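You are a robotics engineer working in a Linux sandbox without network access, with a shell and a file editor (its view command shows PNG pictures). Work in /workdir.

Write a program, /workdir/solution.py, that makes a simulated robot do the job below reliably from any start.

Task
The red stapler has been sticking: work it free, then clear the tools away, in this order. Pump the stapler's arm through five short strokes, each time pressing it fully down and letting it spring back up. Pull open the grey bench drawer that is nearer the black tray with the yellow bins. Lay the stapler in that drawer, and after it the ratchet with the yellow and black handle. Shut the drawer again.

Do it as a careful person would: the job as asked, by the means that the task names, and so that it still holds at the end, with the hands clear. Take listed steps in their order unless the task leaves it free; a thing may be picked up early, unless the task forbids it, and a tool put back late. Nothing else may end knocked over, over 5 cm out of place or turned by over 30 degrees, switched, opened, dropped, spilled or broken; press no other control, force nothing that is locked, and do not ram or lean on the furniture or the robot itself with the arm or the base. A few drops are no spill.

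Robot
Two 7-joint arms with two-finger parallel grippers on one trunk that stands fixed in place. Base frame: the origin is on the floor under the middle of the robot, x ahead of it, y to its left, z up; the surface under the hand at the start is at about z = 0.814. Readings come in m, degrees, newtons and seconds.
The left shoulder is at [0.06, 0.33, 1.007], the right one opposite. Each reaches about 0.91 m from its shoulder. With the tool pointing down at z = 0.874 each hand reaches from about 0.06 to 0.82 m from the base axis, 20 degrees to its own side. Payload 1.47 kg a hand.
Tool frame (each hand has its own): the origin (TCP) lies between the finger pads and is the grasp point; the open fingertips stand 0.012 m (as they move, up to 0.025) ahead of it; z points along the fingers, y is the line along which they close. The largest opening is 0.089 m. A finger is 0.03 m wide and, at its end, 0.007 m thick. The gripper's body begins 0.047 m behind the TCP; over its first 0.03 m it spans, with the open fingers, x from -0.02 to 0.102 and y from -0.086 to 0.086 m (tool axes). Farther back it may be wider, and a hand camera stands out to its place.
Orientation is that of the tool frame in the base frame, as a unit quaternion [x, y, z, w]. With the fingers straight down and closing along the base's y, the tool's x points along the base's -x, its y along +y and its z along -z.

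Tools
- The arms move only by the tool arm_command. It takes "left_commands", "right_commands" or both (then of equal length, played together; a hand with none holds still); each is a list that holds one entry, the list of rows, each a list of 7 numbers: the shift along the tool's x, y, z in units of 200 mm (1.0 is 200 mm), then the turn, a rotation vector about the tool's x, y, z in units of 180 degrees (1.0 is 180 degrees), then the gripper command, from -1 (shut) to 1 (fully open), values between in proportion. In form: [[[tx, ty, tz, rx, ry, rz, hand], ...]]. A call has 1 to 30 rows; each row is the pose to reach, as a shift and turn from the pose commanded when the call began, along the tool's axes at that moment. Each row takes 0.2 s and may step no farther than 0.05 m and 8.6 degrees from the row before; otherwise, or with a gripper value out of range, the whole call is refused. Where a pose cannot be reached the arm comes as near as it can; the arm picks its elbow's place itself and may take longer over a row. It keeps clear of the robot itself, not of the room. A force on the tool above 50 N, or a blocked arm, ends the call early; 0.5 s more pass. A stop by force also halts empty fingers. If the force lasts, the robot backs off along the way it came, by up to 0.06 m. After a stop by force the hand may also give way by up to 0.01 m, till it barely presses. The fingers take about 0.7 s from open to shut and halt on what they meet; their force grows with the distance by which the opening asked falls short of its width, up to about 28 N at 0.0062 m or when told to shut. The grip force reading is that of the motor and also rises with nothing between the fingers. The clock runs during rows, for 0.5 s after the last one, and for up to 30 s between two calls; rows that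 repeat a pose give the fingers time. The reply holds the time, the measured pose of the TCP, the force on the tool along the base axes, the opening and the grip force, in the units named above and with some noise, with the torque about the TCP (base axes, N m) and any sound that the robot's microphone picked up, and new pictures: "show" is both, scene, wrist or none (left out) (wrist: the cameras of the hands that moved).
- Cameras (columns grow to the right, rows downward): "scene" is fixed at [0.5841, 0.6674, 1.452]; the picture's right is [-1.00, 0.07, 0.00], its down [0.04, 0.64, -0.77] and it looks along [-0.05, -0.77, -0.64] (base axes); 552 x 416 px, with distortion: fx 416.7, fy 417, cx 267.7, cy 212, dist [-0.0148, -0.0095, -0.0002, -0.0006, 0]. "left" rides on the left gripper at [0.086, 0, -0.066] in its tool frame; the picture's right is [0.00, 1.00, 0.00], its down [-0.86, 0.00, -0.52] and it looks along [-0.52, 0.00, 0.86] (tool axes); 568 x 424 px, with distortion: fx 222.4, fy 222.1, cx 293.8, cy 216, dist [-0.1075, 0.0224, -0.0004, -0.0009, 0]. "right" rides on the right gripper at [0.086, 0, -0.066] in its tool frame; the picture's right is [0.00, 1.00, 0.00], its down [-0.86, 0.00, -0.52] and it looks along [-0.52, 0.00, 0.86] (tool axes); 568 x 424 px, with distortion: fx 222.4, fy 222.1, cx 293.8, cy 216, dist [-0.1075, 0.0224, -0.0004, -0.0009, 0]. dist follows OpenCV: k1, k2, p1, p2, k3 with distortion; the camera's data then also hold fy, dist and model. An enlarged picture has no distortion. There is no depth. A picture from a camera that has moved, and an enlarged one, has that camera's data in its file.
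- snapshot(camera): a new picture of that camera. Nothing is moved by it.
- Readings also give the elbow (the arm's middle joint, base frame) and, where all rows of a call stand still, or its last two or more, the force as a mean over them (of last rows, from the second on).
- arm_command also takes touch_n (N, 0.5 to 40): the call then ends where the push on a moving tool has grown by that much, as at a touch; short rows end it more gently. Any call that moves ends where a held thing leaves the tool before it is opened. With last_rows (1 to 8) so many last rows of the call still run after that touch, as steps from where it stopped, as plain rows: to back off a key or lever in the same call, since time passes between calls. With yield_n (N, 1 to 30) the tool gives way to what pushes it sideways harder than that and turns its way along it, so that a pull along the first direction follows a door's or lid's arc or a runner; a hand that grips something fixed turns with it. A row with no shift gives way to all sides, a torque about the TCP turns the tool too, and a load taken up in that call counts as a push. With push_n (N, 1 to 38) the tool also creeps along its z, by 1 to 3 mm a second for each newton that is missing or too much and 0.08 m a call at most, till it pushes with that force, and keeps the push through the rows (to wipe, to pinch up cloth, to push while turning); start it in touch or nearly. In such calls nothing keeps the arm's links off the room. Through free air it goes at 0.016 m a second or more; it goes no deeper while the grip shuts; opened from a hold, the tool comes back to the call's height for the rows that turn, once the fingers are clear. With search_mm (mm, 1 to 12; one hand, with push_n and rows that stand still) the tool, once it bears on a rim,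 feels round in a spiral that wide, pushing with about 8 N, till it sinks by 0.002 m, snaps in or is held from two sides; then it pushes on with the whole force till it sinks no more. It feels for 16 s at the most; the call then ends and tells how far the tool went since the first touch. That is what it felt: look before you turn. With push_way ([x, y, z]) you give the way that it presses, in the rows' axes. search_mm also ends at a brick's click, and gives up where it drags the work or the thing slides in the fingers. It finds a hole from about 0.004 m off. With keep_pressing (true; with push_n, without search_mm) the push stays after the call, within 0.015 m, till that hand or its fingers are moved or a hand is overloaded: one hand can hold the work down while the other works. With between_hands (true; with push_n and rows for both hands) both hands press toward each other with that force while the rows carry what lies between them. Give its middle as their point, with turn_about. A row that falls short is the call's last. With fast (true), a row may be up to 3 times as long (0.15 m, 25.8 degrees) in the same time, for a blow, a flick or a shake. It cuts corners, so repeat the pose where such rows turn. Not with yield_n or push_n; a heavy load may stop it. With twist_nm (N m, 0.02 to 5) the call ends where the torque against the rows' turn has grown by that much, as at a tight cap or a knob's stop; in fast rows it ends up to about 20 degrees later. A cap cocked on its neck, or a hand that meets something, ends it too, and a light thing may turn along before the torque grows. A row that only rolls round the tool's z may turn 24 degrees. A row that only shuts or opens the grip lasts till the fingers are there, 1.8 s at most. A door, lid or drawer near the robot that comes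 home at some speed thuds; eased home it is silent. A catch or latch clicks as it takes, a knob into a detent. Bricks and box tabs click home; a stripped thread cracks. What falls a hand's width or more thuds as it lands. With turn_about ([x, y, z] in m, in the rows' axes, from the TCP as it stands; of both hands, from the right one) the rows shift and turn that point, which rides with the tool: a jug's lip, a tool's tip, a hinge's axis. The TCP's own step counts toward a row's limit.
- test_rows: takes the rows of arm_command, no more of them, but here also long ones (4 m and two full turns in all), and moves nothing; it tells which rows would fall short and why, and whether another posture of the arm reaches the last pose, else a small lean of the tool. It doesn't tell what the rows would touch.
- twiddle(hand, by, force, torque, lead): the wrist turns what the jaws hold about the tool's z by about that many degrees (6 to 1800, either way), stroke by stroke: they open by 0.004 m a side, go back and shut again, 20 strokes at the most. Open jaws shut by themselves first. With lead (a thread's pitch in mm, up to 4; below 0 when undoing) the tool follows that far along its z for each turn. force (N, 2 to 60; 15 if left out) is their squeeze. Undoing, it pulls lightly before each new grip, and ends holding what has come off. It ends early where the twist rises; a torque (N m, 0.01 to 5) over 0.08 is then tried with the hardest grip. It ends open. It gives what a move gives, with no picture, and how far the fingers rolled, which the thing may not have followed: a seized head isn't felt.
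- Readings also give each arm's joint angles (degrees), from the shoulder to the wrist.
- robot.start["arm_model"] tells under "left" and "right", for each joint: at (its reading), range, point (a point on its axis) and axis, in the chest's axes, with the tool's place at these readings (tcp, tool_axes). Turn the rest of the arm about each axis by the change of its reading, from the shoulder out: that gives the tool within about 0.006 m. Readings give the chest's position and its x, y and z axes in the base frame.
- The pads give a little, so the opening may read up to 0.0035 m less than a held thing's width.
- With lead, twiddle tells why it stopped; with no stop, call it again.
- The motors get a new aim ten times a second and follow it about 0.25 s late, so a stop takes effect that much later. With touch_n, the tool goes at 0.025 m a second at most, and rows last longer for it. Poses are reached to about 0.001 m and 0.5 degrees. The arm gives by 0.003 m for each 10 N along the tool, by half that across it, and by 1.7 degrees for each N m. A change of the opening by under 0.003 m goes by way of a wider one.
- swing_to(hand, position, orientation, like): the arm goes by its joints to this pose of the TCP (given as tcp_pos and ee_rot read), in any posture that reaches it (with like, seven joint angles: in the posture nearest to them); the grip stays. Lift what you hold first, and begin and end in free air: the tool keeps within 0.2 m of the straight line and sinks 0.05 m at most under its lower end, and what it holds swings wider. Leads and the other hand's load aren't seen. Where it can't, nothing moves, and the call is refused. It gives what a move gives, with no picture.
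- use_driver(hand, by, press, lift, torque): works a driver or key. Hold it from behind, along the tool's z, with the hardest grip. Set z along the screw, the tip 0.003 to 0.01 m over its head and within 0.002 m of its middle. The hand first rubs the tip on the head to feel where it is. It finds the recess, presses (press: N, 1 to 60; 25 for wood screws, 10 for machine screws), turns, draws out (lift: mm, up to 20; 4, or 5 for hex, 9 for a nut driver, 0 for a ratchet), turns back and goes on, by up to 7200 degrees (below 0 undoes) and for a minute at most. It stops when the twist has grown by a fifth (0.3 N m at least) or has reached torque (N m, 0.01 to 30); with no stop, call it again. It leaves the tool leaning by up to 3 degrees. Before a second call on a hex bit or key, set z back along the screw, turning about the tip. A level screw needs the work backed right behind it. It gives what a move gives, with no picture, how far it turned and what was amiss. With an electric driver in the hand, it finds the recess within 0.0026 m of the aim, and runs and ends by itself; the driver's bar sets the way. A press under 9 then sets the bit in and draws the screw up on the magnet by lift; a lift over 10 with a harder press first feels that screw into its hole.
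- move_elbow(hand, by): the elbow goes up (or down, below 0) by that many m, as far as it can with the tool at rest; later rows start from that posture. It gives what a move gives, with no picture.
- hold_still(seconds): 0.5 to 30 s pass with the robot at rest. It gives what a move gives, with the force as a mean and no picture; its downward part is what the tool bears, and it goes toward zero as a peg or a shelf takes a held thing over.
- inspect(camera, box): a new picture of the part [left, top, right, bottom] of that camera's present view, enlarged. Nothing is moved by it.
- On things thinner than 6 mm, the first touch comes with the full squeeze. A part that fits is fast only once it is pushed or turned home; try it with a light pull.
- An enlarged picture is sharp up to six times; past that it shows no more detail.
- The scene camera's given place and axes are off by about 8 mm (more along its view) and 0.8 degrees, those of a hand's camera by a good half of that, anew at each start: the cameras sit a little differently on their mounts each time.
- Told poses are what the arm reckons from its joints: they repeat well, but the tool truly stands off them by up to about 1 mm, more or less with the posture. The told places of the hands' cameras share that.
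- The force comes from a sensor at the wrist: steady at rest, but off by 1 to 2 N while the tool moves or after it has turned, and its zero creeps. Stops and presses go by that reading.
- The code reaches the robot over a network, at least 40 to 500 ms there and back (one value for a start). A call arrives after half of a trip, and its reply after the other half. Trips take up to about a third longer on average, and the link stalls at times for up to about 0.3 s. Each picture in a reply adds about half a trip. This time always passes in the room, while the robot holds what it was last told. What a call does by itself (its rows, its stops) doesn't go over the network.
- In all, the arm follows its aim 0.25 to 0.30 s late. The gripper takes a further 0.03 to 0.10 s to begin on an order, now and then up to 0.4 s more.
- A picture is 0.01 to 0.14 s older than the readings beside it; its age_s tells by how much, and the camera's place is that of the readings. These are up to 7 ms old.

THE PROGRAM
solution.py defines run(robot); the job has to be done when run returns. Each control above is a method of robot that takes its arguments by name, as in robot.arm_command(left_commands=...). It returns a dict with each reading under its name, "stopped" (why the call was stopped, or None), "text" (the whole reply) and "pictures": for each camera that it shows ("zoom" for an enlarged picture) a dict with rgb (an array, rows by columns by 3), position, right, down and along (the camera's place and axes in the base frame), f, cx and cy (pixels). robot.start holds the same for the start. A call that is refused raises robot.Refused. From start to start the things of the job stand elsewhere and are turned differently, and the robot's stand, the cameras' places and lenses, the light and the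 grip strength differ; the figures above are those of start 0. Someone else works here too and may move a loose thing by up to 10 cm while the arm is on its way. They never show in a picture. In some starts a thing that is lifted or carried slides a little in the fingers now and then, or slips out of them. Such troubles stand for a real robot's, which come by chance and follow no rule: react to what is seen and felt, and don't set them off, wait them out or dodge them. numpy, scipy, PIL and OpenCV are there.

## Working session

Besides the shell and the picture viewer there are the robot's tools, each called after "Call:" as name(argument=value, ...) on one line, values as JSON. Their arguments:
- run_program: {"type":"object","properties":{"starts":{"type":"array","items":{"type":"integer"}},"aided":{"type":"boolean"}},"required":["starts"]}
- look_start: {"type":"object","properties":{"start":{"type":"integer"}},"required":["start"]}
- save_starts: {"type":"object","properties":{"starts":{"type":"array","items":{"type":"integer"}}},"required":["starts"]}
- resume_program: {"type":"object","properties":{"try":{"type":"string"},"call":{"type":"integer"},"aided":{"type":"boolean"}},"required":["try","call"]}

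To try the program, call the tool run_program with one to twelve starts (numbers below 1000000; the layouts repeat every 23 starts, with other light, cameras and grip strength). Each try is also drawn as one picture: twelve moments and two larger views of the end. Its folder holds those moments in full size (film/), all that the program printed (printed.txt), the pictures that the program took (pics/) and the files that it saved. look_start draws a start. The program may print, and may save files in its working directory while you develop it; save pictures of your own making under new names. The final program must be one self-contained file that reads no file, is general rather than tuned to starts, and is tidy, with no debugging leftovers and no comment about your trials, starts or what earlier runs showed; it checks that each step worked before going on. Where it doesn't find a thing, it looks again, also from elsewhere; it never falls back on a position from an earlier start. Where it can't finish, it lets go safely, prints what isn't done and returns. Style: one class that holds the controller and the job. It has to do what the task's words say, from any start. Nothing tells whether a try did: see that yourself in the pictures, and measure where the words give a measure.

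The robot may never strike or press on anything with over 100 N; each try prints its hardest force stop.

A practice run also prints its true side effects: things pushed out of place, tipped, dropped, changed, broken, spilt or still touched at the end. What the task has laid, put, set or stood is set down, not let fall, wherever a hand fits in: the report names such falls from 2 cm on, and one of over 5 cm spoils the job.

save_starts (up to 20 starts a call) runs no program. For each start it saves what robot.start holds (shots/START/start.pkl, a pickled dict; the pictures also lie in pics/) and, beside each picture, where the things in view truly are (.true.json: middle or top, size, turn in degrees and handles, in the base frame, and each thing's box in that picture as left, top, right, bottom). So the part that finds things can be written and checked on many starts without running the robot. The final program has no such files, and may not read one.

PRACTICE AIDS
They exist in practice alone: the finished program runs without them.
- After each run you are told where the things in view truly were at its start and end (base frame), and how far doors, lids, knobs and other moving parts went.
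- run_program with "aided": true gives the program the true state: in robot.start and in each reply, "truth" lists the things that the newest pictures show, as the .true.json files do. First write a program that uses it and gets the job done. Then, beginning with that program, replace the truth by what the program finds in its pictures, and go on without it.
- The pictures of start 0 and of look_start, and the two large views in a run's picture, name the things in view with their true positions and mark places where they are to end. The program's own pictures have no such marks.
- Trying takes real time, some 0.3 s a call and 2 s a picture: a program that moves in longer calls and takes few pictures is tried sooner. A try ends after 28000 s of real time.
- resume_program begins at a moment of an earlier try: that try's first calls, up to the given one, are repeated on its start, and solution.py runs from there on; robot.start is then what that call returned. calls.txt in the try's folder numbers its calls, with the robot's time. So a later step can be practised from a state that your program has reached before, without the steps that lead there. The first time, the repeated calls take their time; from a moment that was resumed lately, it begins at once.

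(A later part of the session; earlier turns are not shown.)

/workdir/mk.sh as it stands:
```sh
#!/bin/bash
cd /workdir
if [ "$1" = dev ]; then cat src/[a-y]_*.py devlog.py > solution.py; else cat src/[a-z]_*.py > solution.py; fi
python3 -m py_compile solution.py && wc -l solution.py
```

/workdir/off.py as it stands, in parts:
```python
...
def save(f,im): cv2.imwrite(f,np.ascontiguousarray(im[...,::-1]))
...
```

```bash
cd /workdir && cat src/e_hold.py src/f_pump.py src/g_drawer.py
```

```text
    # ------------------------------------------------------------------ taking hold of a tool

    def grips(self, kind, anywhere=False):
        """The ways to take a tool where it lies, one for each lean along it: (cost, grip, wrist angle).

        It is taken by its centre of mass to be carried, or anywhere to be slid."""
        place = self.places[kind]
        width = size_as_it_lies(kind, place.roll)[1] if place.roll or anywhere else kind.grip_width
        if anywhere:
            ranges = range(-70, 71, 10), range(-30, 31, 10), (-25, 0, 25), kind.size[0] * np.linspace(-0.4, 0.4, 7)
        else:
            ranges = range(-50, 51, 10), range(-24, 25, 6), [0], kind.grips
        gaps = (0.002, 0.007, 0.012) if kind is STAPLER and not anywhere else [0.0015]
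        lean, side, skew, x, gap, flip = combos(*ranges, gaps, (0, np.pi))
        R = (turn(UP, np.radians(skew)) @ turn(X, np.radians(side)) @ turn(UP, flip) @ turn(Y, np.radians(lean))
             @ turn(X, np.pi))
        best = {}
        for play, price in ((0.028, 0.0), (0.046 if anywhere else 0.014, 0.5)):
            opening = min(width + play, FULL_OPENING)
            height = gap + np.max([np.abs(R[:, 2]) @ [0.014, wide / 2 + 0.006, self.tip_ahead(wide)]
                                   for wide in (width, opening)], axis=0)
            ahead = (kind.grip_height - height) / R[:, 2, 2]
            p = x[:, None] * X + kind.grip_height * UP - ahead[:, None] * R[..., 2]
            bite = self.tip_ahead(width) - ahead + 0.007 * np.abs(np.tan(np.radians(lean)))
            cost = (price + (lean / 30) ** 2 + (side / 10) ** 2 + (skew / 15) ** 2 + 80 * gap
                    + ((x - kind.grips[0]) / (0.08 if anywhere else 0.02)) ** 2 + 200 * np.maximum(0.013 - bite, 0))
            left = np.flatnonzero(bite > 0.005)
            for lift in (HOVER, 0.04, 0.015, 0.0):
                poses = self.hand_at(place, Grip(p[left], R[left], opening), lift)
                joints, spare, room = self.assess(TOOL_HAND, poses, opening, touching=kind)
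                cost[left] += 40 * np.maximum(0.01 - spare, 0) + 100 * np.maximum(0.008 - room, 0)
                fits = (spare > 0.001) & (room > 0.002 + 0.002 * min(self.misses, 3))
                left, wrists = left[fits], joints[fits, 6]
            for i, wrist in zip(left, wrists):
                if cost[i] < best.get((lean[i], flip[i]), [np.inf])[0]:
                    best[lean[i], flip[i]] = cost[i], Grip(p[i], R[i], opening), wrist
        return sorted(best.values(), key=lambda entry: entry[0])

    def holds(self):
        return self.state[TOOL_HAND + "_gripper_force"] > 2 and self.width(TOOL_HAND) > 0.006

    def holds_well(self, kind, place):
        """Whether the fingers have found the right width, and the tool has not been moved along between them."""
        now = self.recognise(self.picture(TOOL_HAND), kind) or place
        return ((place.roll or abs(self.width(TOOL_HAND) - kind.grip_width) < 0.007)
                and np.linalg.norm(now.p - place.p) < 0.015 * (1 + self.misses))

    def take_hold(self, kind, grip, to_carry):
        """Bring the fingers down round a tool and shut them on it."""
        self.set_fingers(TOOL_HAND, grip.opening)
        place = self.line_up(kind, grip, HOVER)
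        goal = self.hand_at(place, grip)
        self.move(TOOL_HAND, goal, 0.005, touch_n=5)
        if self.is_at(TOOL_HAND, goal):
            self.set_fingers(TOOL_HAND, SIDE_GRIP if place.roll and self.lifts[kind] < 3 else 0.0)
            if self.holds() and (not to_carry or self.holds_well(kind, place)):
                self.places[kind], self.misses = place, 0
                return
            self.set_fingers(TOOL_HAND, grip.opening)
        self.misses += 1
        self.move(TOOL_HAND, self.hand_at(place, grip, HOVER), 0.015)
        raise self.Trouble(f"the fingers did not get round the {kind.name}")

    def plan_fetch(self, kind):
        """A grip and a shift that slide a tool to a nearer or freer part of the mat, or None."""
        place = self.places[kind]
        angle, length = combos(np.arange(16) * np.pi / 8, (0.05, 0.09, 0.13))
        ways = place.p + (length[:, None] * turn(UP, angle)[..., 0])[:, None] * np.linspace(0, 1, 7)[:, None]
        points = placed(box_points(kind, place.roll), Place(ways, place.yaw))
        gaps = np.min([self.clearance(points, self.drawer)]
                      + [self.distance_to(other, points) for other in self.places.keys() - {kind}], axis=(0, 3))
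        far = np.linalg.norm(self.to_base(ways[:, -1]) - self.shoulder[TOOL_HAND], axis=1)
        cost = np.maximum(far - 0.74, 0) + 2 * np.maximum(0.06 - gaps[:, -1], 0) + 0.1 * length
        clear = ((gaps.min(axis=1) > np.minimum(gaps[:, 0], 0.01) - 0.002)
                 & (box_distance(ways[:, -1, :2], [[MAT_SIDE, MAT_BACK], [0.3, MAT_FRONT]]) < -0.04))
        grips = [grip for _, grip, _ in self.grips(kind, anywhere=True)]
        for way, grip in itertools.product(ways[clear][np.argsort(cost[clear])], grips):
            poses = self.hand_at(Place(way, np.full(len(way), place.yaw)), grip)
            _, spare, room = self.assess(TOOL_HAND, poses, grip.opening, holding=kind)
            if spare.min() > 0 and room.min() > 0.001:
                return grip, way[-1] - way[0]
        return None

    def fetch(self, kind):
        """Slide a tool that lies too far off, or hemmed in, to where the hand can work on it."""
        plan = self.plan_fetch(kind) if self.places[kind].p[2] == TOP_Z else None
        if plan is not None:
            grip, by = plan
            self.take_hold(kind, grip, to_carry=False)
            self.shift(TOOL_HAND, self.bench.R @ by, 0.005, touch_n=12)
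            self.set_fingers(TOOL_HAND, grip.opening)
            self.shift(TOOL_HAND, HOVER * UP, 0.015)
            self.places[kind] = self.places[kind]._replace(p=self.places[kind].p + by)
            self.find(kind)

    # ------------------------------------------------------------------ pumping the stapler

    def plan_press(self, steepest):
        """How to set the shut fingers on the stapler's cap: as upright as reach allows, the camera at its side."""
        place = self.places[STAPLER]
        away = place.p - self.to_bench(self.shoulder[TOOL_HAND])
        heading = np.arctan2(away[1], away[0]) - place.yaw
        veer, lean, roll = np.radians(combos((-40, -20, 0, 20, 40), range(0, steepest + 1, 5), range(-180, 180, 10)))
        R = turn(UP, heading + veer) @ turn(Y, -lean) @ turn(UP, roll) @ turn(X, np.pi)
        corners = combos((-0.014, 0.014), (-0.006, 0.006), [self.tip_ahead(0)]).T @ R.transpose(0, 2, 1)
        lowest = corners[..., 2].min(axis=1)
        share = np.exp((lowest[:, None] - corners[..., 2]) / 0.002)
        contact = (share[..., None] * corners).sum(axis=1) / share.sum(axis=1, keepdims=True)
        aims = Grip(PRESS_SPOT - np.column_stack([contact[:, :2], lowest]), R, 0.0)
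        cost = np.degrees(lean) + 25 * (R[:, 0, 0] + 0.2) ** 2 + 10 / share.sum(axis=1)
        for lift in (0.02, -STROKE):
            joints, spare, room = self.assess(TOOL_HAND, self.hand_at(place, aims, lift), 0.0, touching=STAPLER)
            cost += 0.03 * np.abs(joints[:, 6]) + 1000 * np.maximum(0.012 - np.minimum(spare, room), 0)
            cost[(spare < 0.001) | (room < 0.002)] = np.inf
        return Grip(aims.p[cost.argmin()], R[cost.argmin()], 0.0) if np.isfinite(cost.min()) else None

    def stroke(self, gap):
        """Press the stapler's arm down and let it up again; tells whether its stop was felt at the right depth."""
        bottom, idle = self.pose(TOOL_HAND).p[2] - gap - STROKE, self.force(TOOL_HAND)[2]
        sent = 0.0
        for step in (gap + STROKE + 0.015, 0.005, 0.005):
            self.shift(TOOL_HAND, -step * UP, 0.014)
            sent += step
            short, push = self.pose(TOOL_HAND).p[2] - bottom, self.force(TOOL_HAND)[2] - idle
            if self.state["stopped"] or push > STOP_FORCE * (1 if short < 0.005 else 3):
                break
        self.shift(TOOL_HAND, sent * UP, 0.021)
        return push > STOP_FORCE and abs(short) < 0.005

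    def pump(self):
        """Make the strokes that are still missing. Each is felt to hit the bottom and seen to come back up."""
        gap = 0.010
        if self.find(STAPLER).roll:
            raise self.Trouble("the stapler lies on its side")
        if self.plan_press(40) is None:
            self.fetch(STAPLER)
        aim = self.plan_press(65)
        if aim is None:
            raise self.Trouble("the stapler's arm is out of reach")
        self.set_fingers(TOOL_HAND, aim.opening)
        while not self.line_up(STAPLER, aim, gap).dip:
            if self.strokes == STROKES:
                return
            if not self.stroke(gap):
                raise self.Trouble("a stroke did not end on the stapler's stop")
            self.strokes += 1
        raise self.Trouble("the stapler's arm stays down")

    # ------------------------------------------------------------------ the drawer

    def on_handle(self, grip, out, back=0.0):
        """The hand's pose on the handle of the drawer that far out, or backed off from it along the fingers."""
        return Pose(self.to_base(grip.p + out * Y - back * grip.R[..., 2]), self.bench.R @ grip.R)

    def plan_pull(self, hand):
        """The grip on the handle with which a hand opens the drawer widest: (cost, hand, grip, how wide)."""
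        tilt, lean, flip, along = combos(range(30, 61, 5), range(-30, 31, 15), (0, 180), (-0.025, 0, 0.025))
        R = turn(X, -np.radians(tilt)) @ turn(Y, np.radians(lean)) @ turn(UP, np.radians(flip)) @ turn(X, np.pi)
        grips = Grip(along[:, None] * X + HANDLE_Z * UP - 0.006 * R[..., 2], R, HANDLE_OPENING)
        corners = combos((-PANEL_HALF, PANEL_HALF), [PANEL_OUT], [HANDLE_Z]).T
        widest, going, last = np.zeros(len(R)), np.ones(len(R), bool), None
        cost = np.abs(tilt - 50) + 0.7 * np.abs(lean) + 200 * np.abs(along)
        for out in np.linspace(0, WIDE_OPEN, 59):
            for back in (0.06, 0.04, 0.02, 0.0):
                joints, spare, room = self.assess(hand, self.on_handle(grips, out, back), HANDLE_OPENING, out)
                going &= (spare > 0.004) & (room > 0.004) & (joints[:, 3] < 155)
            going &= last is None or np.abs(joints - last).max(axis=1) < 20
            going &= box_distance(self.to_base(corners + out * Y), ROBOT_PLATE).min() > 0
            widest[going], last = out, joints
            cost += going * 0.02 * (np.maximum(25 - joints[:, 5], 0) + np.maximum(np.abs(joints[:, 6]) - 130, 0)
                                    + np.maximum(joints[:, 3] - 135, 0))
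        cost -= 1000 * widest
        best = cost.argmin()
        return cost[best], hand, Grip(grips.p[best], R[best], HANDLE_OPENING), widest[best]

    def spot_handle(self, view, reach):
        """How far out the handle's bright bar shows against the dark drawer front, or None."""
        step, half = 0.0005, 32
        outs = self.drawer + np.arange(-reach, reach, step)
        points = outs[:, None, None] * Y + np.linspace(-0.05, 0.05, 21)[:, None] * X + HANDLE_Z * UP
        layers = np.dstack([self.brightness(view), view["free"]])
        light, seen = np.moveaxis(self.sample(layers, self.project(view, self.to_base(points))), -1, 0)
        profile = (light * seen).sum(axis=1) / (seen.sum(axis=1) + 1e-6)
        middle, beside = [ndimage.uniform_filter1d(profile, size) for size in (half, half // 3)]
        ridge = middle[half:-half] - np.maximum(beside[:-2 * half], beside[2 * half:])
        ridge *= ndimage.minimum_filter1d(seen.mean(axis=1), 2 * half)[half:-half] > 0.3
        return outs[half + ridge.argmax()] if ridge.max() > 0.25 else None

    def face_handle(self, hand, grip):
        """Stand before the handle, and see whether the drawer is still as far out as the hand left it."""
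        for back in (0.06, 0.10, 0.15):
            self.travel(hand, self.on_handle(grip, self.drawer, back))
            out = self.spot_handle(self.picture(hand), back)
            if out is not None:
                out -= self.handle_bias.setdefault(hand, out - self.drawer)
                if abs(out - self.drawer) > 0.005 + 0.01 * self.drawer:
                    self.drawer = max(out, 0.0)
                return

    def slide_drawer(self, goal):
        """Take the handle, bring the drawer to that opening, let go, and look where it has stayed."""
        hand, grip = self.pull
        self.park(OTHER_HAND if hand == TOOL_HAND else TOOL_HAND)
        self.set_fingers(hand, grip.opening)
        self.swing_over(hand, self.on_handle(grip, self.drawer, 0.06))
        self.face_handle(hand, grip)
        self.move(hand, self.on_handle(grip, self.drawer, 0.04))
        if not self.move(hand, self.on_handle(grip, self.drawer), 0.005, touch_n=6)["stopped"]:
            self.set_fingers(hand, 0.0)
            if abs(self.width(hand) - HANDLE_THICK) < 0.005:
                ease = (1 - np.cos(np.linspace(0, np.pi, 28)[1:])) / 2
                outs = self.drawer + ease * (max(goal, 0.008) - self.drawer)
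                self.follow(hand, [self.on_handle(grip, out) for out in outs])
                if goal == 0 and not self.state["stopped"]:
                    self.move(hand, self.on_handle(grip, -0.012), 0.0008, touch_n=10)
                self.drawer = max((self.to_bench(self.pose(hand).p) - grip.p)[1], 0.0)
            self.set_fingers(hand, grip.opening)
        self.shift(hand, -0.06 * self.pose(hand).R[:, 2], 0.015)
        self.face_handle(hand, grip)

    def open_drawer(self):
        _, hand, grip, widest = min((self.plan_pull(hand) for hand in self.arms), key=lambda plan: plan[0])
        if widest < 0.18:
            raise self.Trouble("the drawer can't be pulled far enough from here")
        self.pull = hand, grip
        self.slide_drawer(widest)
        if self.drawer < widest - 0.025:
            raise self.Trouble("the drawer did not come far enough out")
        self.park(hand)

    def shut_drawer(self):
        self.slide_drawer(0.0)
        if self.drawer > 0.003:
            raise self.Trouble("the drawer did not go home")
```

```bash
cd /workdir && cat src/i_stow.py src/j_job.py src/z_run.py; cat devlog.py | head -80
```

```text
    # ------------------------------------------------------------------ laying the tools in the drawer

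    def map_floor(self, views):
        """For each cell of the drawer's floor, how far it is from what lies there (below 0 inside a thing)."""
        cells = MAP_CORNER + MAP_CELL * np.stack(np.meshgrid(np.arange(240), np.arange(250)), axis=-1)
        cells = np.dstack([cells, np.full(cells.shape[:2], FLOOR_Z)])
        known, taken = np.zeros((2,) + cells.shape[:2], bool)
        for view in views:
            pixels, eye = self.project(view, self.to_base(cells)), self.to_bench(self.camera(view).p)
            seen = self.sample(view["free"], pixels) > 0.99
            for height in (FLOOR_Z, RIM_Z, CARCASS[0][0][2], TOP_Z):
                u, n, _ = np.moveaxis(cells + (eye - cells) * (height - FLOOR_Z) / (eye[2] - FLOOR_Z), -1, 0)
                seen &= n > FRONT_N if height > RIM_Z else (np.abs(u) < FLOOR_HALF) & (n < self.drawer + PANEL_IN)
            seen = ndimage.binary_erosion(seen, iterations=5)
            nearest = ndimage.distance_transform_edt(~seen, return_distances=False, return_indices=True)
            colour = self.sample(cv2.GaussianBlur(view["rgb"], (0, 0), 0.8), pixels)[tuple(nearest)]
            ground = cv2.medianBlur(colour.astype(np.uint8), 41)
            unlike = np.log(colour + 15) - np.log(ground + 15.0)
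            sharp = np.minimum(np.abs(unlike), np.abs(unlike - cv2.GaussianBlur(unlike, (0, 0), 2.5))).max(axis=2)
            taken |= seen & ((sharp > 0.07) | (np.abs(unlike).max(axis=2) > 0.45))
            known |= seen
        patches, _ = ndimage.label(ndimage.binary_closing(taken, iterations=3))
        taken = (patches > 0) & (np.bincount(patches.ravel())[patches] > 20)
        taken[0, 0] = True
        gaps = MAP_CELL * (ndimage.distance_transform_edt(~taken) - ndimage.distance_transform_edt(taken))
        return np.where(ndimage.binary_dilation(known, iterations=5), gaps, np.minimum(gaps, 0.009))

    @staticmethod
    def entry(kind, spots):
        """Where tools come down past the bench's edge, to go lengthwise from there to spots on the floor."""
        way = turn(UP, spots.yaw)[..., 0]
        under = FRONT_N + 0.025 - placed(box_points(kind, spots.roll), spots)[..., 1].min(axis=-1)
        return spots._replace(p=spots.p + way * (np.maximum(under, 0) / (way[..., 1] + 1e-9))[..., None])

    def free_spots(self, kind):
        """Places for a tool on the drawer's floor, with a cost for what already lies at or near each."""
        roll = self.places[kind].roll
        u, n, z, yaw = combos(np.arange(-0.18, 0.19, 0.02), np.arange(-0.09, self.drawer - 0.08, 0.007), [FLOOR_Z],
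                              np.radians(np.arange(0, 360, 15)))
        spots = Place(np.column_stack([u, n, z]), yaw, roll)
        entries, size = self.entry(kind, spots), size_as_it_lies(kind, roll)
        u, n, _ = np.moveaxis(np.hstack([placed(box_points(kind, roll), at) for at in (spots, entries)]), -1, 0)
        leeway = np.minimum(FLOOR_HALF - np.abs(u), self.drawer + PANEL_IN - n).min(axis=1)
        fits = (leeway > 0.014) & (n.min(axis=1) > -0.165)
        tight = 10 * np.linalg.norm(entries.p - spots.p, axis=1) + 30 * np.maximum(0.035 - leeway, 0)
        spots = Place(spots.p[fits], yaw[fits], roll)
        body = combos(np.linspace(-0.5, 0.5, 15), np.linspace(-0.5, 0.5, 4), [0.5]).T * size
        fingers = combos(np.linspace(-1, 1, 5), (-1, 1), [0]).T * [0.02, kind.grip_width / 2 + 0.012, 0]
        points = placed(np.vstack([body, fingers + kind.grips[0] * X]), spots)
        cells = np.round((points[..., :2] - MAP_CORNER) / MAP_CELL).astype(int)
        gaps = self.floor_map[cells[..., 1], cells[..., 0]]
        for other in self.places.keys() - {kind}:
            gaps = np.minimum(gaps, 3 * (self.distance_to(other, points) - 0.012))
        return spots, 20 * (np.maximum(1 - gaps / 0.012, 0) ** 2).mean(axis=1) + tight[fits]

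    def options(self, kind):
        """The ways to lay a tool in the drawer, the best first: (cost, grip, spot)."""
        spots, crowding = self.free_spots(kind)
        entries, grips = self.entry(kind, spots), self.grips(kind)
        opening = (kind.size[2] if spots.roll else kind.grip_width) + 0.012
        best, chosen = np.full(len(crowding), np.inf), np.zeros(len(crowding), int)
        for number, (price, grip, wrist) in enumerate(grips):
            cost = crowding + price
            left = np.flatnonzero(cost < np.minimum(best, best.min(initial=30) + 2))
            for at, lift in ((spots, 0.0), (entries, 0.09), (spots, 0.035), (entries, 0.15), (entries, 0.22)):
                poses = self.hand_at(Place(at.p[left], at.yaw[left]), grip, lift)
                joints, spare, room = self.assess(TOOL_HAND, poses, opening, holding=kind)
                cost[left] += (30 * np.maximum(0.015 - np.minimum(spare, room), 0)
                               + 0.1 * ((joints[:, 6] - wrist) / 120) ** 2)
                left = left[(spare > 0.002) & (room > 0.004) & (cost[left] < best[left])]
            best[left], chosen[left] = cost[left], number
        return [(best[i], grips[chosen[i]][1], Place(spots.p[i], spots.yaw[i], spots.roll))
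                for i in np.argsort(best)[:600] if np.isfinite(best[i])]

    def leaving_room(self, options, kind, later):
        """A tool's options, ranked with the best that each one leaves for the tool that comes later."""
        others = self.options(later) if later in self.places else []
        if not others:
            return options

        def spine(tool, spot):
            return placed(np.linspace(-0.42, 0.42, 7)[:, None] * tool.size[0] * X, spot)

        costs, spines = np.array([other[0] for other in others]), np.array([spine(later, other[2]) for other in others])

        def total(option):
            gaps = np.linalg.norm(spines[:, :, None] - spine(kind, option[2]), axis=-1).min(axis=(1, 2))
            return option[0] + (costs + 400 * np.maximum(0.07 - gaps, 0)).min()

        return sorted(options, key=total)

    def plan_carry(self, kind, grip, spot):
        """Stations (u, n, z, yaw) on a tool's way to a spot: low, round the scale, always over bench or drawer."""
        place, entry = self.places[kind], self.entry(kind, spot)
        gates = [[LANE, place.p[1]], [LANE, FRONT_N - 0.02], [LANE, min(entry.p[1], 0.02)]]
        gates = gates[int(place.p[0] < LANE):] if place.p[2] > FLOOR_Z else []
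        headings = sorted(place.yaw + np.radians(np.arange(-180, 181, 15)),
                          key=lambda heading: abs(heading - place.yaw) + 1.1 * abs(wrap(spot.yaw - heading)))
        for lift, heading in itertools.product((0.045, 0.07, 0.105, 0.15), headings):
            height, yaw = place.p[2] + lift, heading + wrap(spot.yaw - heading)
            stations = np.array([[*place.p[:2], place.p[2] + 0.015, place.yaw], [*place.p[:2], height, place.yaw],
                                 *([*gate, height, heading] for gate in gates), [*entry.p[:2], height, yaw],
                                 [*entry.p[:2], FLOOR_Z + 0.07, yaw], [*entry.p[:2], FLOOR_Z + 0.035, yaw],
                                 [*spot.p[:2], FLOOR_Z + 0.035, yaw]])
            way, body = self.through(stations, 0.02), box_points(kind, place.roll)
            if self.clearance(placed(body, self.through(stations[1:-3], 0.02)), self.drawer).min() < 0.015:
                continue
            gaps = [self.distance_to(other, placed(body, way)).min(axis=1) for other in self.places.keys() - {kind}]
            if any(gap.min() < min(0.015, gap[0], gap[-1]) for gap in gaps):
                continue
            joints, spare, room = self.assess(TOOL_HAND, self.hand_at(way, grip), kind.grip_width, holding=kind)
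            if spare.min() > 0 and room.min() > 0.002 and np.abs(np.diff(joints, axis=0)).max() < 40:
                return stations
        return None

    @staticmethod
    def through(stations, step):
        """Places at short steps along a row of stations (u, n, z, yaw)."""
        legs = [np.linspace(a, b, int(max(np.linalg.norm(b[:3] - a[:3]) / step, abs(b[3] - a[3]) / 0.12)) + 2)[1:]
                for a, b in zip(stations, stations[1:])]
        steps = np.vstack([stations[:1], *legs])
        return Place(steps[:, :3], steps[:, 3])

    def plan_stowing(self, kind, later):
        """A grip on a tool, a spot for it in the drawer and the stations on its way there, or None."""
        options = self.options(kind)
        for _, grip, spot in self.leaving_room(options, kind, later)[:150]:
            stations = self.plan_carry(kind, grip, spot)
            if stations is not None:
                return grip, spot, stations
        return None

    def carry(self, grip, stations, step, **options):
        """Take the hand along stations; tells whether it got to the last one."""
        poses = [Pose(*pose) for pose in zip(*self.hand_at(self.through(stations, step), grip))]
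        return not self.follow(TOOL_HAND, poses, **options)["stopped"] and self.is_at(TOOL_HAND, poses[-1], 0.012)

    def set_down(self, height):
        """Lower the hand till what it holds bears, and let go; tells whether that was felt at about that height."""
        felt = False
        for force in (4, 9):
            above = self.pose(TOOL_HAND).p[2] - height
            if self.holds() and (above > 0.004 or not felt):
                felt = bool(self.shift(TOOL_HAND, -(above + 0.012) * UP, 0.003, touch_n=force)["stopped"])
        felt = felt and self.holds() and self.pose(TOOL_HAND).p[2] < height + 0.04
        self.set_fingers(TOOL_HAND, min(self.width(TOOL_HAND) + 0.012, FULL_OPENING))
        return felt

    def lay_in(self, kind, grip, spot, stations):
        """Take a tool to its spot in the drawer, set it down there, and bring the hand out again."""
        self.take_hold(kind, grip, to_carry=True)
        self.lifts[kind] += 1
        del self.places[kind]
        if not (self.carry(grip, stations[:-3], 0.02) and self.carry(grip, stations[-4:-2], 0.012)):
            raise self.Trouble(f"the {kind.name} did not get to the drawer")
        self.carry(grip, stations[-3:], 0.005, touch_n=5)
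        laid = self.set_down(self.hand_at(spot, grip).p[2])
        self.shift(TOOL_HAND, 0.03 * UP, 0.012)
        self.carry(grip, stations[[-3, -4]], 0.02)
        self.places[kind] = spot
        if not laid:
            raise self.Trouble(f"the {kind.name} was not felt to bear on the drawer's floor")

    def stow(self, kind, later=None):
        """Lay a tool in the drawer and see it lie there. One that has slipped into the drawer is laid anew."""
        if self.floor_map is None:
            middle = self.drawer / 2 - 0.06
            self.floor_map = self.map_floor([self.look_at(TOOL_HAND, [u, middle, FLOOR_Z], 0.38, 10, roll)
                                             for u, roll in ((-0.08, -60), (0.06, 0))])
        self.find(kind)
        if self.misses % 3 == 2 or not any(cost < 3.5 for cost, *_ in self.grips(kind)):
            self.fetch(kind)
        plan = self.plan_stowing(kind, later)
        if self.places[kind].p[2] == FLOOR_Z and (plan is None or self.misses > 1):
            print(f"The {kind.name} slipped into the drawer, and stays as it fell.")
            return
        if plan is None:
            raise self.Trouble(f"the hand can't take the {kind.name} from where it lies to the drawer")
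        self.lay_in(kind, *plan)
        place = self.look_closely(kind)
        if place is not None and place.p[2] != FLOOR_Z:
            raise self.Trouble(f"the {kind.name} is not in the drawer")

    # ------------------------------------------------------------------ the job

    def let_go(self):
        """Set down whatever the tool hand still holds."""
        if self.holds():
            self.set_down(FLOOR_Z + 0.03)
            self.shift(TOOL_HAND, 0.04 * UP, 0.012)

    def stand_clear(self):
        for hand in (OTHER_HAND, TOOL_HAND):
            self.park(hand)

    def attempt(self, step, tries):
        """Try a step till it works; gives None, or the last thing that went wrong."""
        for _ in range(tries):
            try:
                self.let_go()
                return step()
            except (self.Trouble, self.robot.Refused) as error:
                trouble = error
        return trouble

    def run(self):
        steps = [("find the bench", self.survey, 2),
                 ("pump the stapler", self.pump, 6),
                 ("open the drawer", self.open_drawer, 3),
                 ("lay the stapler in the drawer", lambda: self.stow(STAPLER, later=RATCHET), 8),
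                 ("lay the ratchet in the drawer", lambda: self.stow(RATCHET), 8),
                 ("shut the drawer", self.shut_drawer, 3)]
        for number, (_, step, tries) in enumerate(steps):
            trouble = self.attempt(step, tries)
            if trouble:
                print(f"Stopped, since {trouble}. Not done: {'; '.join(name for name, *_ in steps[number:])}.")
                break
        trouble = self.attempt(self.stand_clear, 2)
        if trouble:
            print(f"The hands could not be taken clear: {trouble}.")


def run(robot):
    Job(robot).run()

import pickle, time, sys, traceback
np.set_printoptions(precision=4,suppress=True,linewidth=220)
class Dev(Job):
    n=0; k=0; tag=''
    class Trouble(Job.Trouble):
        def __init__(s,m): super().__init__(m); print('!! TROUBLE',m)
    def tp(self,name):
        T=self.truth
        if name not in T or self.bench is None: return None
        t=T[name]; c=self.to_bench(np.r_[t['centre'][:2],t['foot_top_z'][0]])
        a=turn(UP,np.radians(t['yaw']+180*(name=='stapler')))[:,0]@self.bench.R
        return c,np.arctan2(a[1],a[0]),t.get('tilt')
    def call(self, control, **a):
        self.k+=1
        try: r=super().call(control, **a)
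        except self.robot.Refused as e: print('!! REFUSED',control,e); raise
        for t in r.get('truth') or []: self.truth[t['name']]=t
        if control!='snapshot':
            h=a.get('hand') or ('left' if 'left_commands' in a else 'right')
            who=[f.name for f in traceback.extract_stack()[:-1] if f.name not in('follow','move','run','attempt','<lambda>','<module>','main')][-2:]
            p=self.pose(h).p; p=self.to_bench(p) if self.bench is not None else p
            heard=[l for l in r['text'].splitlines() if 'heard' in l]
            print(f"{self.k} t{r['t']} {h[0]} {'/'.join(who)} n{len(a.get(h+'_commands',[[]])[0])} {p} F{r[h+'_force']} M{r[h+'_wrist_torque']} w{r[h+'_grip_width']} q{np.round(r[h+'_joint angles']).astype(int).tolist()}",*heard,('STOP '+r['stopped'].replace('the force on the tool changed by as much as was asked; the commanded pose now lies on the row\'s line, as far along as the tool got','touch')[:330]) if r['stopped'] else '')
            if 'stroke' in who and self.pose(h).p[2]<self.z0: print('   stroke',f"{1000*(self.z0-self.pose(h).p[2]):.0f}/{(self.force(h)-self.f0)[2]:.0f}N/{self.truth.get('stapler arm',{}).get('now')}")
            if h=='right' and self.truth and getattr(self,'inhand',None) and any(w in('carry','set_down','take_hold','fetch') for w in who):
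                t=self.truth[self.inhand]; P=self.pose(h); print('      in hand',((np.array(t['centre'])-P.p)@P.R*1000).round(),'tilt',t['tilt'],'z',t['foot_top_z'],'arm',self.truth['stapler arm']['now'],'gf',r['right_gripper_force'])
        return r
    def take_hold(self,kind,*a,**k):
        self.inhand=kind.name; return super().take_hold(kind,*a,**k)
    def picture(self,hand):
        v=super().picture(hand)
        self.tag=[f.name for f in traceback.extract_stack()[:-1]][-3:]
        pickle.dump({'pic':{k:x for k,x in v.items() if k not in('rays','free')},'truth':dict(self.truth),'pose':tuple(self.pose(hand)),'width':self.width(hand),'tag':self.tag,'bench':self.bench and tuple(self.bench),'mount':dict(self.mount),'drawer':self.drawer,'call':self.k},open(f'v_{self.n:02d}.pkl','wb')); v['no']=self.n; self.n+=1
        return v
    def recognise(self,view,kind):
        p=super().recognise(view,kind); t=self.tp(kind.name)
        print('   see',view['no'],self.tag[-1],kind.name,p and f"{p.p} {np.degrees(p.yaw):.0f} roll {p.roll:.1f} dip {p.dip:.2f} trust {self.trust[kind]:.2f}", t and (f"err {1000*(p.p-t[0]).round(4)} {np.degrees(wrap(p.yaw-t[1])):.1f}" if p else f"true {t}"))
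        return p
    def spot_bench(self,v):
        r=super().spot_bench(v); print('   spot_bench %.2f'%r[0]); return r
    def fit_bench(self,v):
        r=super().fit_bench(v); print('   fit_bench',r,self.bench.p,np.degrees(np.arctan2(self.bench.R[1,1],self.bench.R[0,1])).round(2),self.mount['right']); return r
    def spot_handle(self,v,reach):
        r=super().spot_handle(v,reach); print('   handle',v['no'],r,self.handle_bias,'was',self.drawer,'true',self.truth.get('right bench drawer',{}).get('now')); return r
    def stroke(self,*a):
        self.z0=self.pose('right').p[2]-a[0]; self.f0=self.force('right'); return super().stroke(*a)
    def plan_stowing(self,*a):
        t=time.process_time(); r=super().plan_stowing(*a); np.save('floor.npy',self.floor_map)
        print('   plan',*(r and ('x%.3f'%r[0].p[0],r[0].R[:,2].round(2),r[1].p[:2],np.degrees(r[1].yaw).round(),'h',r[2][1,2].round(3)) or [None]),'%.1fs'%(time.process_time()-t)); return r
    def plan_fetch(self,*a):
        r=super().plan_fetch(*a); print('   plan FETCH',r and (r[0].p,r[0].R[:,2].round(2),r[1])); return r
    def shut_drawer(self):
        if self.truth: print('END',self.strokes,*[f"{k} {self.tp(k)[0].round(3)} tilt {self.tp(k)[2]}" for k in('stapler','ratchet')])
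        super().shut_drawer()
def run(robot):
    j=Dev(robot); j.truth={t['name']:t for t in robot.start.get('truth') or []}
    out=sys.stdout; sys.stdout=open('log.txt','w',buffering=1)
    try: j.run()
    finally: sys.stdout=out
```

```bash
cd /workdir && ls runs/021_start203/pics | head -40; python3 - <<'P'
from PIL import Image, ImageDraw
import glob
fs=sorted(glob.glob('runs/021_start203/pics/*right*.png'))
print(fs[:16])
fs=fs[4:16]
W,H=426,318
im=Image.new('RGB',(W*4,H*3))
for i,f in enumerate(fs):
    a=Image.open(f).convert('RGB').resize((W,H)); ImageDraw.Draw(a).text((4,4),f.split('/')[-1],fill='yellow')
    im.paste(a,(W*(i%4),H*(i//4)))
im.save('pics/a.png')
P
```

```text
000_left.json
000_left.png
000_right.json
000_right.png
000_scene.json
000_scene.png
004_right.json
004_right.png
007_right.json
007_right.png
009_right.json
009_right.png
012_right.json
012_right.png
017_right.json
017_right.png
021_right.json
021_right.png
026_right.json
026_right.png
031_right.json
031_right.png
035_right.json
035_right.png
042_right.json
042_right.png
046_right.json
046_right.png
050_right.json
050_right.png
055_right.json
055_right.png
064_left.json
064_left.png
074_left.json
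074_left.png
080_right.json
080_right.png
082_right.json
082_right.png
['runs/021_start203/pics/000_right.png', 'runs/021_start203/pics/004_right.png', 'runs/021_start203/pics/007_right.png', 'runs/021_start203/pics/009_right.png', 'runs/021_start203/pics/012_right.png', 'runs/021_start203/pics/017_right.png', 'runs/021_start203/pics/021_right.png', 'runs/021_start203/pics/026_right.png', 'runs/021_start203/pics/031_right.png', 'runs/021_start203/pics/035_right.png', 'runs/021_start203/pics/042_right.png', 'runs/021_start203/pics/046_right.png', 'runs/021_start203/pics/050_right.png', 'runs/021_start203/pics/055_right.png', 'runs/021_start203/pics/080_right.png', 'runs/021_start203/pics/082_right.png']
```

View /workdir/pics/a.png

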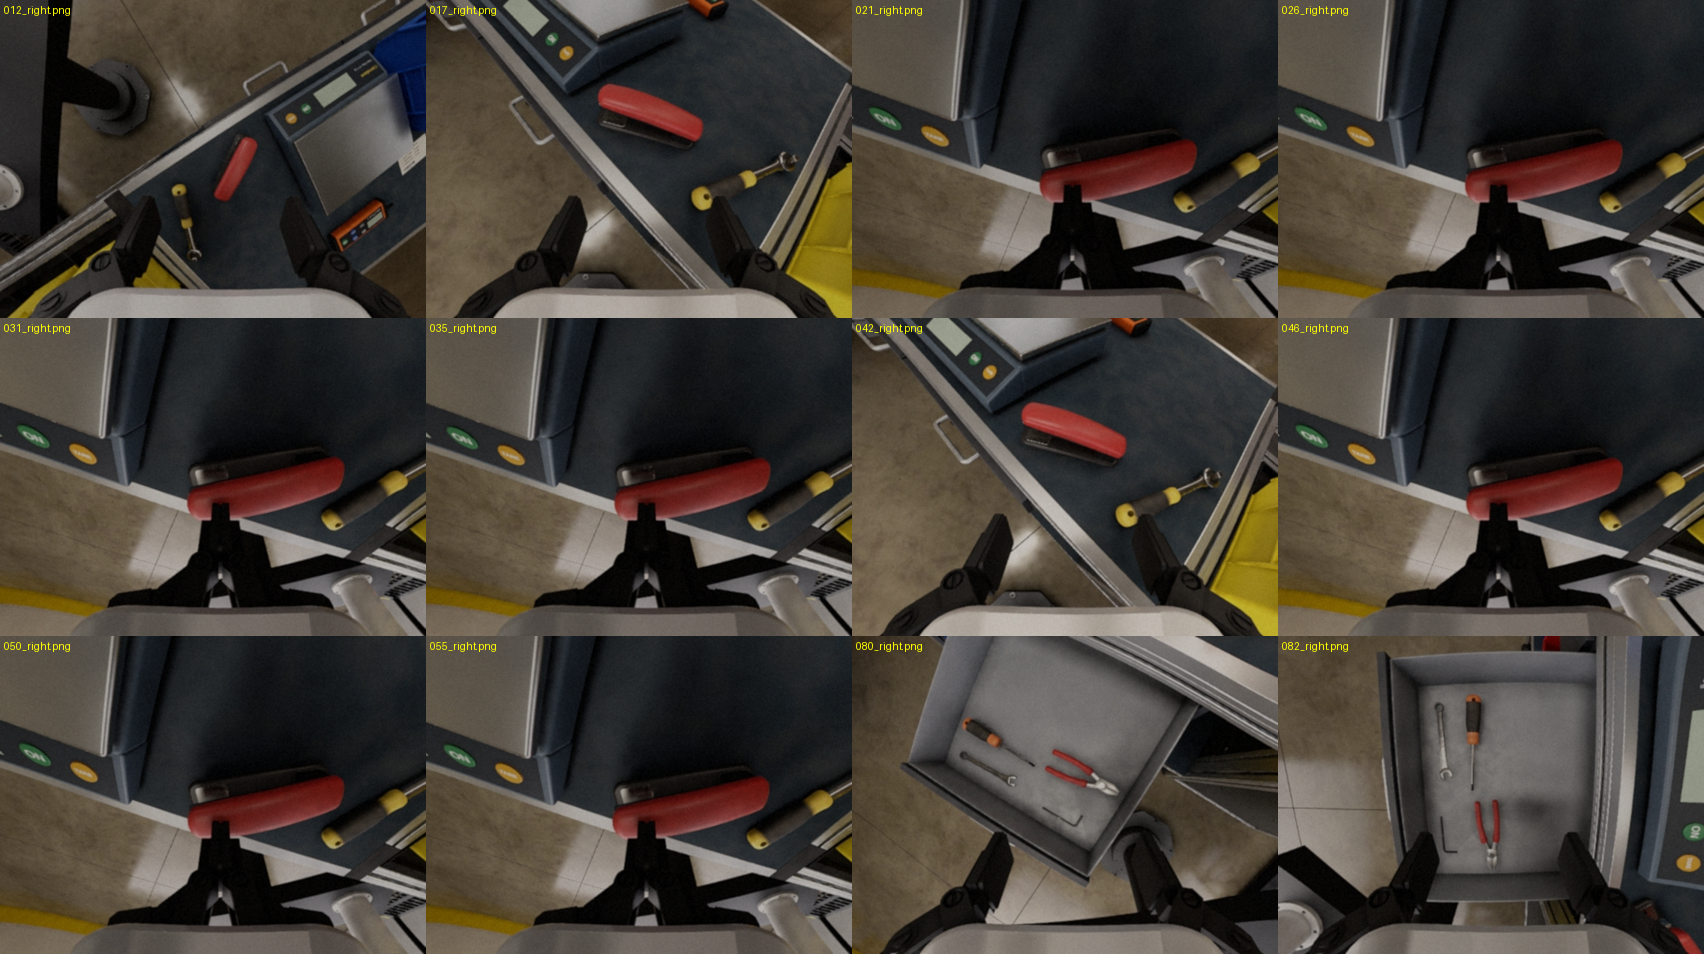

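```bash
cd /workdir && cp solution.py sol_final_v2.py && ./mk.sh dev && cat src/d_tools.py | sed -n '/def line_up/,$p'
```

```text
1287 solution.py
    def line_up(self, kind, grip, lift):
        """Hover over a grip on a tool, till a picture from there shows that the hand is over it.

        If the tool doesn't show from there, it has to be seen a second time at that place from elsewhere."""
        for _ in range(4):
            before = self.places[kind]
            self.travel(TOOL_HAND, self.hand_at(before, grip, lift))
            now = self.recognise(self.picture(TOOL_HAND), kind)
            if apart(now, before) < 0.004:
                return now
            if apart(now, before) > 0.025:
                break
        if now is None and apart(self.hidden_at, before) < 0.005:
            return before
        self.hidden_at = before
        raise self.Trouble(f"the {kind.name} is no longer where it was")
```

Call:
run_program(starts=[203,211], aided=true)

```text
start 203: the program ran to its end; ended at 241 s after 111 calls; force stops 0; side effects: none; picture: runs/022_start203/film.png
truly, at the start (base frame, m): stapler arm middle [0.633, -0.143, 0.867], turned to -0.0 degrees (shut 0.0, open 9.0); right bench drawer middle [0.839, -0.018, 0.679], slid to 0.0 (shut 0.0, open 0.36); stapler middle [0.633, -0.142, 0.842], turned -102.0 degrees; ratchet middle [0.562, -0.299, 0.842], turned -68.0 degrees; parts bin middle [0.462, -0.486, 0.877], turned -135.0 degrees
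truly, at the end (base frame, m): stapler arm middle [0.843, -0.163, 0.69], turned to -0.0 degrees (shut 0.0, open 9.0); right bench drawer middle [0.839, -0.018, 0.679], slid to 0.0 (shut 0.0, open 0.36); parts bin middle [0.343, -0.603, 0.877], turned -134.0 degrees; parts bin middle [0.462, -0.486, 0.877], turned -135.0 degrees
truly, parts that move: stapler arm turns from 0 (shut) to 9 (open) degrees: -0 at the start, -0 to 9 on the way, -0 at the end; right bench drawer slides from 0 (shut) to 360 (open) mm: 0 at the start, 0 to 347.5 on the way, 0 at the end; tare key slides from 0 (shut) to 2 (open) mm: -0 at the start, -0 to -0 on the way, -0 at the end; scale power key slides from 0 (shut) to 2 (open) mm: -0 at the start, -0 to -0 on the way, -0 at the end; remote power key slides from 0 (shut) to 2 (open) mm: -0 at the start, -0 to -0 on the way, -0 at the end; down key slides from 0 (shut) to 2 (open) mm: -0 at the start, -0 to -0 on the way, -0 at the end; come key slides from 0 (shut) to 2 (open) mm: -0 at the start, -0 to -0 on the way, -0 at the end; lift key slides from 0 (shut) to 2 (open) mm: -0 at the start, -0 to -0 on the way, -0 at the end

start 211: the program ran to its end; ended at 247 s after 122 calls; force stops 0; side effects: none; picture: runs/022_start211/film.png
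truly, at the start (base frame, m): stapler arm middle [0.919, -0.38, 0.867], turned to -0.0 degrees (shut 0.0, open 9.0); right bench drawer middle [0.91, -0.018, 0.679], slid to 0.0 (shut 0.0, open 0.36); stapler middle [0.917, -0.38, 0.842], turned -5.0 degrees; ratchet middle [0.65, -0.242, 0.842], turned 70.0 degrees; parts bin middle [0.533, -0.486, 0.877], turned -135.0 degrees; parts bin middle [0.414, -0.603, 0.877], turned -134.0 degrees
truly, at the end (base frame, m): stapler arm middle [0.976, -0.11, 0.69], turned to -0.0 degrees (shut 0.0, open 9.0); right bench drawer middle [0.91, -0.018, 0.679], slid to -0.0 (shut 0.0, open 0.36); parts bin middle [0.414, -0.603, 0.877], turned -134.0 degrees; parts bin middle [0.533, -0.486, 0.877], turned -135.0 degrees
truly, parts that move: stapler arm turns from 0 (shut) to 9 (open) degrees: -0 at the start, -0 to 9 on the way, -0 at the end; right bench drawer slides from 0 (shut) to 360 (open) mm: 0 at the start, 0 to 342.8 on the way, -0 at the end; tare key slides from 0 (shut) to 2 (open) mm: -0 at the start, -0 to -0 on the way, -0 at the end; scale power key slides from 0 (shut) to 2 (open) mm: -0 at the start, -0 to -0 on the way, -0 at the end; remote power key slides from 0 (shut) to 2 (open) mm: -0 at the start, -0 to -0 on the way, -0 at the end; down key slides from 0 (shut) to 2 (open) mm: -0 at the start, -0 to -0 on the way, -0 at the end; lift key slides from 0 (shut) to 2 (open) mm: -0 at the start, -0 to -0 on the way, -0 at the end; come key slides from 0 (shut) to 2 (open) mm: -0 at the start, -0 to -0 on the way, -0 at the end
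```

```bash
cd /workdir && ./rep.sh 022; grep -n "stroke" runs/022_start203/log.txt | cut -c1-220; echo; for d in runs/020_*; do grep "   stroke" $d/log.txt | awk '{printf "%s ", $2}'; echo; done
```

```text
022_start203 14/22N/9.0 17/18N/9.0 16/18N/9.0 16/18N/9.0 15/19N/9.0 h 0.871; h 0.871; END 5 stapler [-0.1 0.042 0.649] tilt 0 ratchet [-0.101 0.211 0.649] tilt 0
022_start211 14/15N/9.0 14/15N/9.0 14/14N/9.0 13/16N/9.0 13/16N/9.0 h 0.871; ERR v17 holds_well st  [ 2.1 -2.4 0. ] 0.3 lie; h 0.871; miss v21 line_up ra; !! ratchet is no longer where it was; h 0.871; ERR v25 holds_well ra  [3.8 1.7 0. ] -10.3; END 5 stapler [-0.022 0.035 0.649] tilt 0 ratchet [-0.104 0.203 0.649] tilt 0
24:17 t36.9 r stroke/shift n3 [-0.1975 -0.1187  0.8928] F[-7.6, -0.8, 21.7] M[-0.02, 0.12, 0.03] w0.0 q[17, 34, 6, 82, -3, 64, 45] heard: thud 
25:   stroke 14/22N/9.0
26:18 t38.0 r stroke/shift n2 [-0.2005 -0.1196  0.9163] F[-1.0, -0.8, 0.3] M[0.05, -0.07, 0.05] w0.0 q[17, 33, 6, 79, -3, 68, 45] 
29:21 t41.5 r stroke/shift n3 [-0.1976 -0.1184  0.8925] F[-6.2, -0.2, 18.5] M[-0.02, 0.1, 0.03] w0.0 q[18, 34, 5, 82, -4, 63, 45] heard: thud 
30:   stroke 17/18N/9.0
31:22 t42.6 r stroke/shift n2 [-0.2007 -0.1194  0.9182] F[-0.9, -0.5, 0.1] M[-0.01, -0.06, 0.06] w0.0 q[18, 33, 5, 80, -3, 67, 45] 
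34:25 t45.9 r stroke/shift n3 [-0.198  -0.1189  0.8928] F[-6.1, 0.4, 18.3] M[-0.03, 0.07, 0.03] w0.0 q[18, 34, 5, 83, -3, 63, 45] heard: thud 
35:   stroke 16/18N/9.0
36:26 t47.1 r stroke/shift n2 [-0.2012 -0.1205  0.9181] F[-0.9, -0.7, 0.0] M[0.02, -0.05, 0.05] w0.0 q[18, 33, 5, 80, -3, 67, 45] 
39:29 t50.4 r stroke/shift n3 [-0.1981 -0.1184  0.8928] F[-4.9, 0.2, 18.2] M[0.0, 0.02, 0.04] w0.0 q[18, 34, 5, 82, -3, 63, 45] heard: thud 
40:   stroke 16/18N/9.0
41:30 t51.7 r stroke/shift n2 [-0.2009 -0.1199  0.9189] F[-0.8, -0.6, 0.4] M[0.01, -0.04, 0.05] w0.0 q[18, 33, 5, 80, -3, 68, 44] 
44:33 t55.1 r stroke/shift n3 [-0.1981 -0.1187  0.8927] F[-6.3, -1.1, 19.2] M[0.0, 0.08, 0.04] w0.0 q[18, 34, 5, 83, -3, 63, 45] heard: thud 
45:   stroke 15/19N/9.0
46:34 t56.3 r stroke/shift n2 [-0.2011 -0.1199  0.9167] F[-0.6, -1.0, 0.4] M[0.06, -0.01, 0.05] w0.0 q[18, 33, 5, 80, -3, 67, 45] 

13/21N/9.0 15/21N/9.0 15/20N/9.0 14/22N/9.0 15/20N/9.0 
15/22N/9.0 15/23N/9.0 15/23N/9.0 15/23N/9.0 15/23N/9.0 
16/14N/9.0 17/14N/9.0 17/13N/9.0 17/13N/9.0 17/14N/9.0 
17/12N/9.0 17/11N/9.0 16/12N/9.0 17/12N/9.0 17/12N/9.0 
16/12N/9.0 16/13N/9.0 15/13N/9.0 15/13N/9.0 16/12N/9.0 
17/13N/9.0 17/14N/9.0 17/13N/9.0 18/13N/9.0 17/13N/9.0 
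17/12N/9.0 18/12N/9.0 16/14N/9.0 17/12N/9.0 17/12N/9.0 
15/29N/9.0 15/27N/9.0 15/28N/9.0 15/27N/9.0 14/28N/9.0 
15/22N/9.0 15/21N/9.0 15/22N/9.0 14/22N/9.0 15/20N/9.0 
14/28N/9.0 15/25N/9.0 15/26N/9.0 16/26N/9.0 15/26N/9.0 
15/18N/9.0 14/18N/9.0 16/18N/9.0 15/18N/9.0 16/17N/9.0 
14/20N/9.0 14/20N/9.0 14/19N/9.0 16/20N/9.0 14/20N/9.0 
```

```bash
cd /workdir && python3 - <<'P'
from PIL import Image, ImageDraw
import glob
fs=sorted(glob.glob('runs/021_start211/pics/*right*.png'))
print(len(fs))
fs=fs[3:]
W,H=284,212
n=len(fs); C=6
im=Image.new('RGB',(W*C,H*((n+C-1)//C)))
for i,f in enumerate(fs):
    a=Image.open(f).convert('RGB').resize((W,H)); ImageDraw.Draw(a).text((4,4),f.split('/')[-1],fill='yellow')
    im.paste(a,(W*(i%C),H*(i//C)))
im.save('pics/a.png')
P
```

```text
33
```

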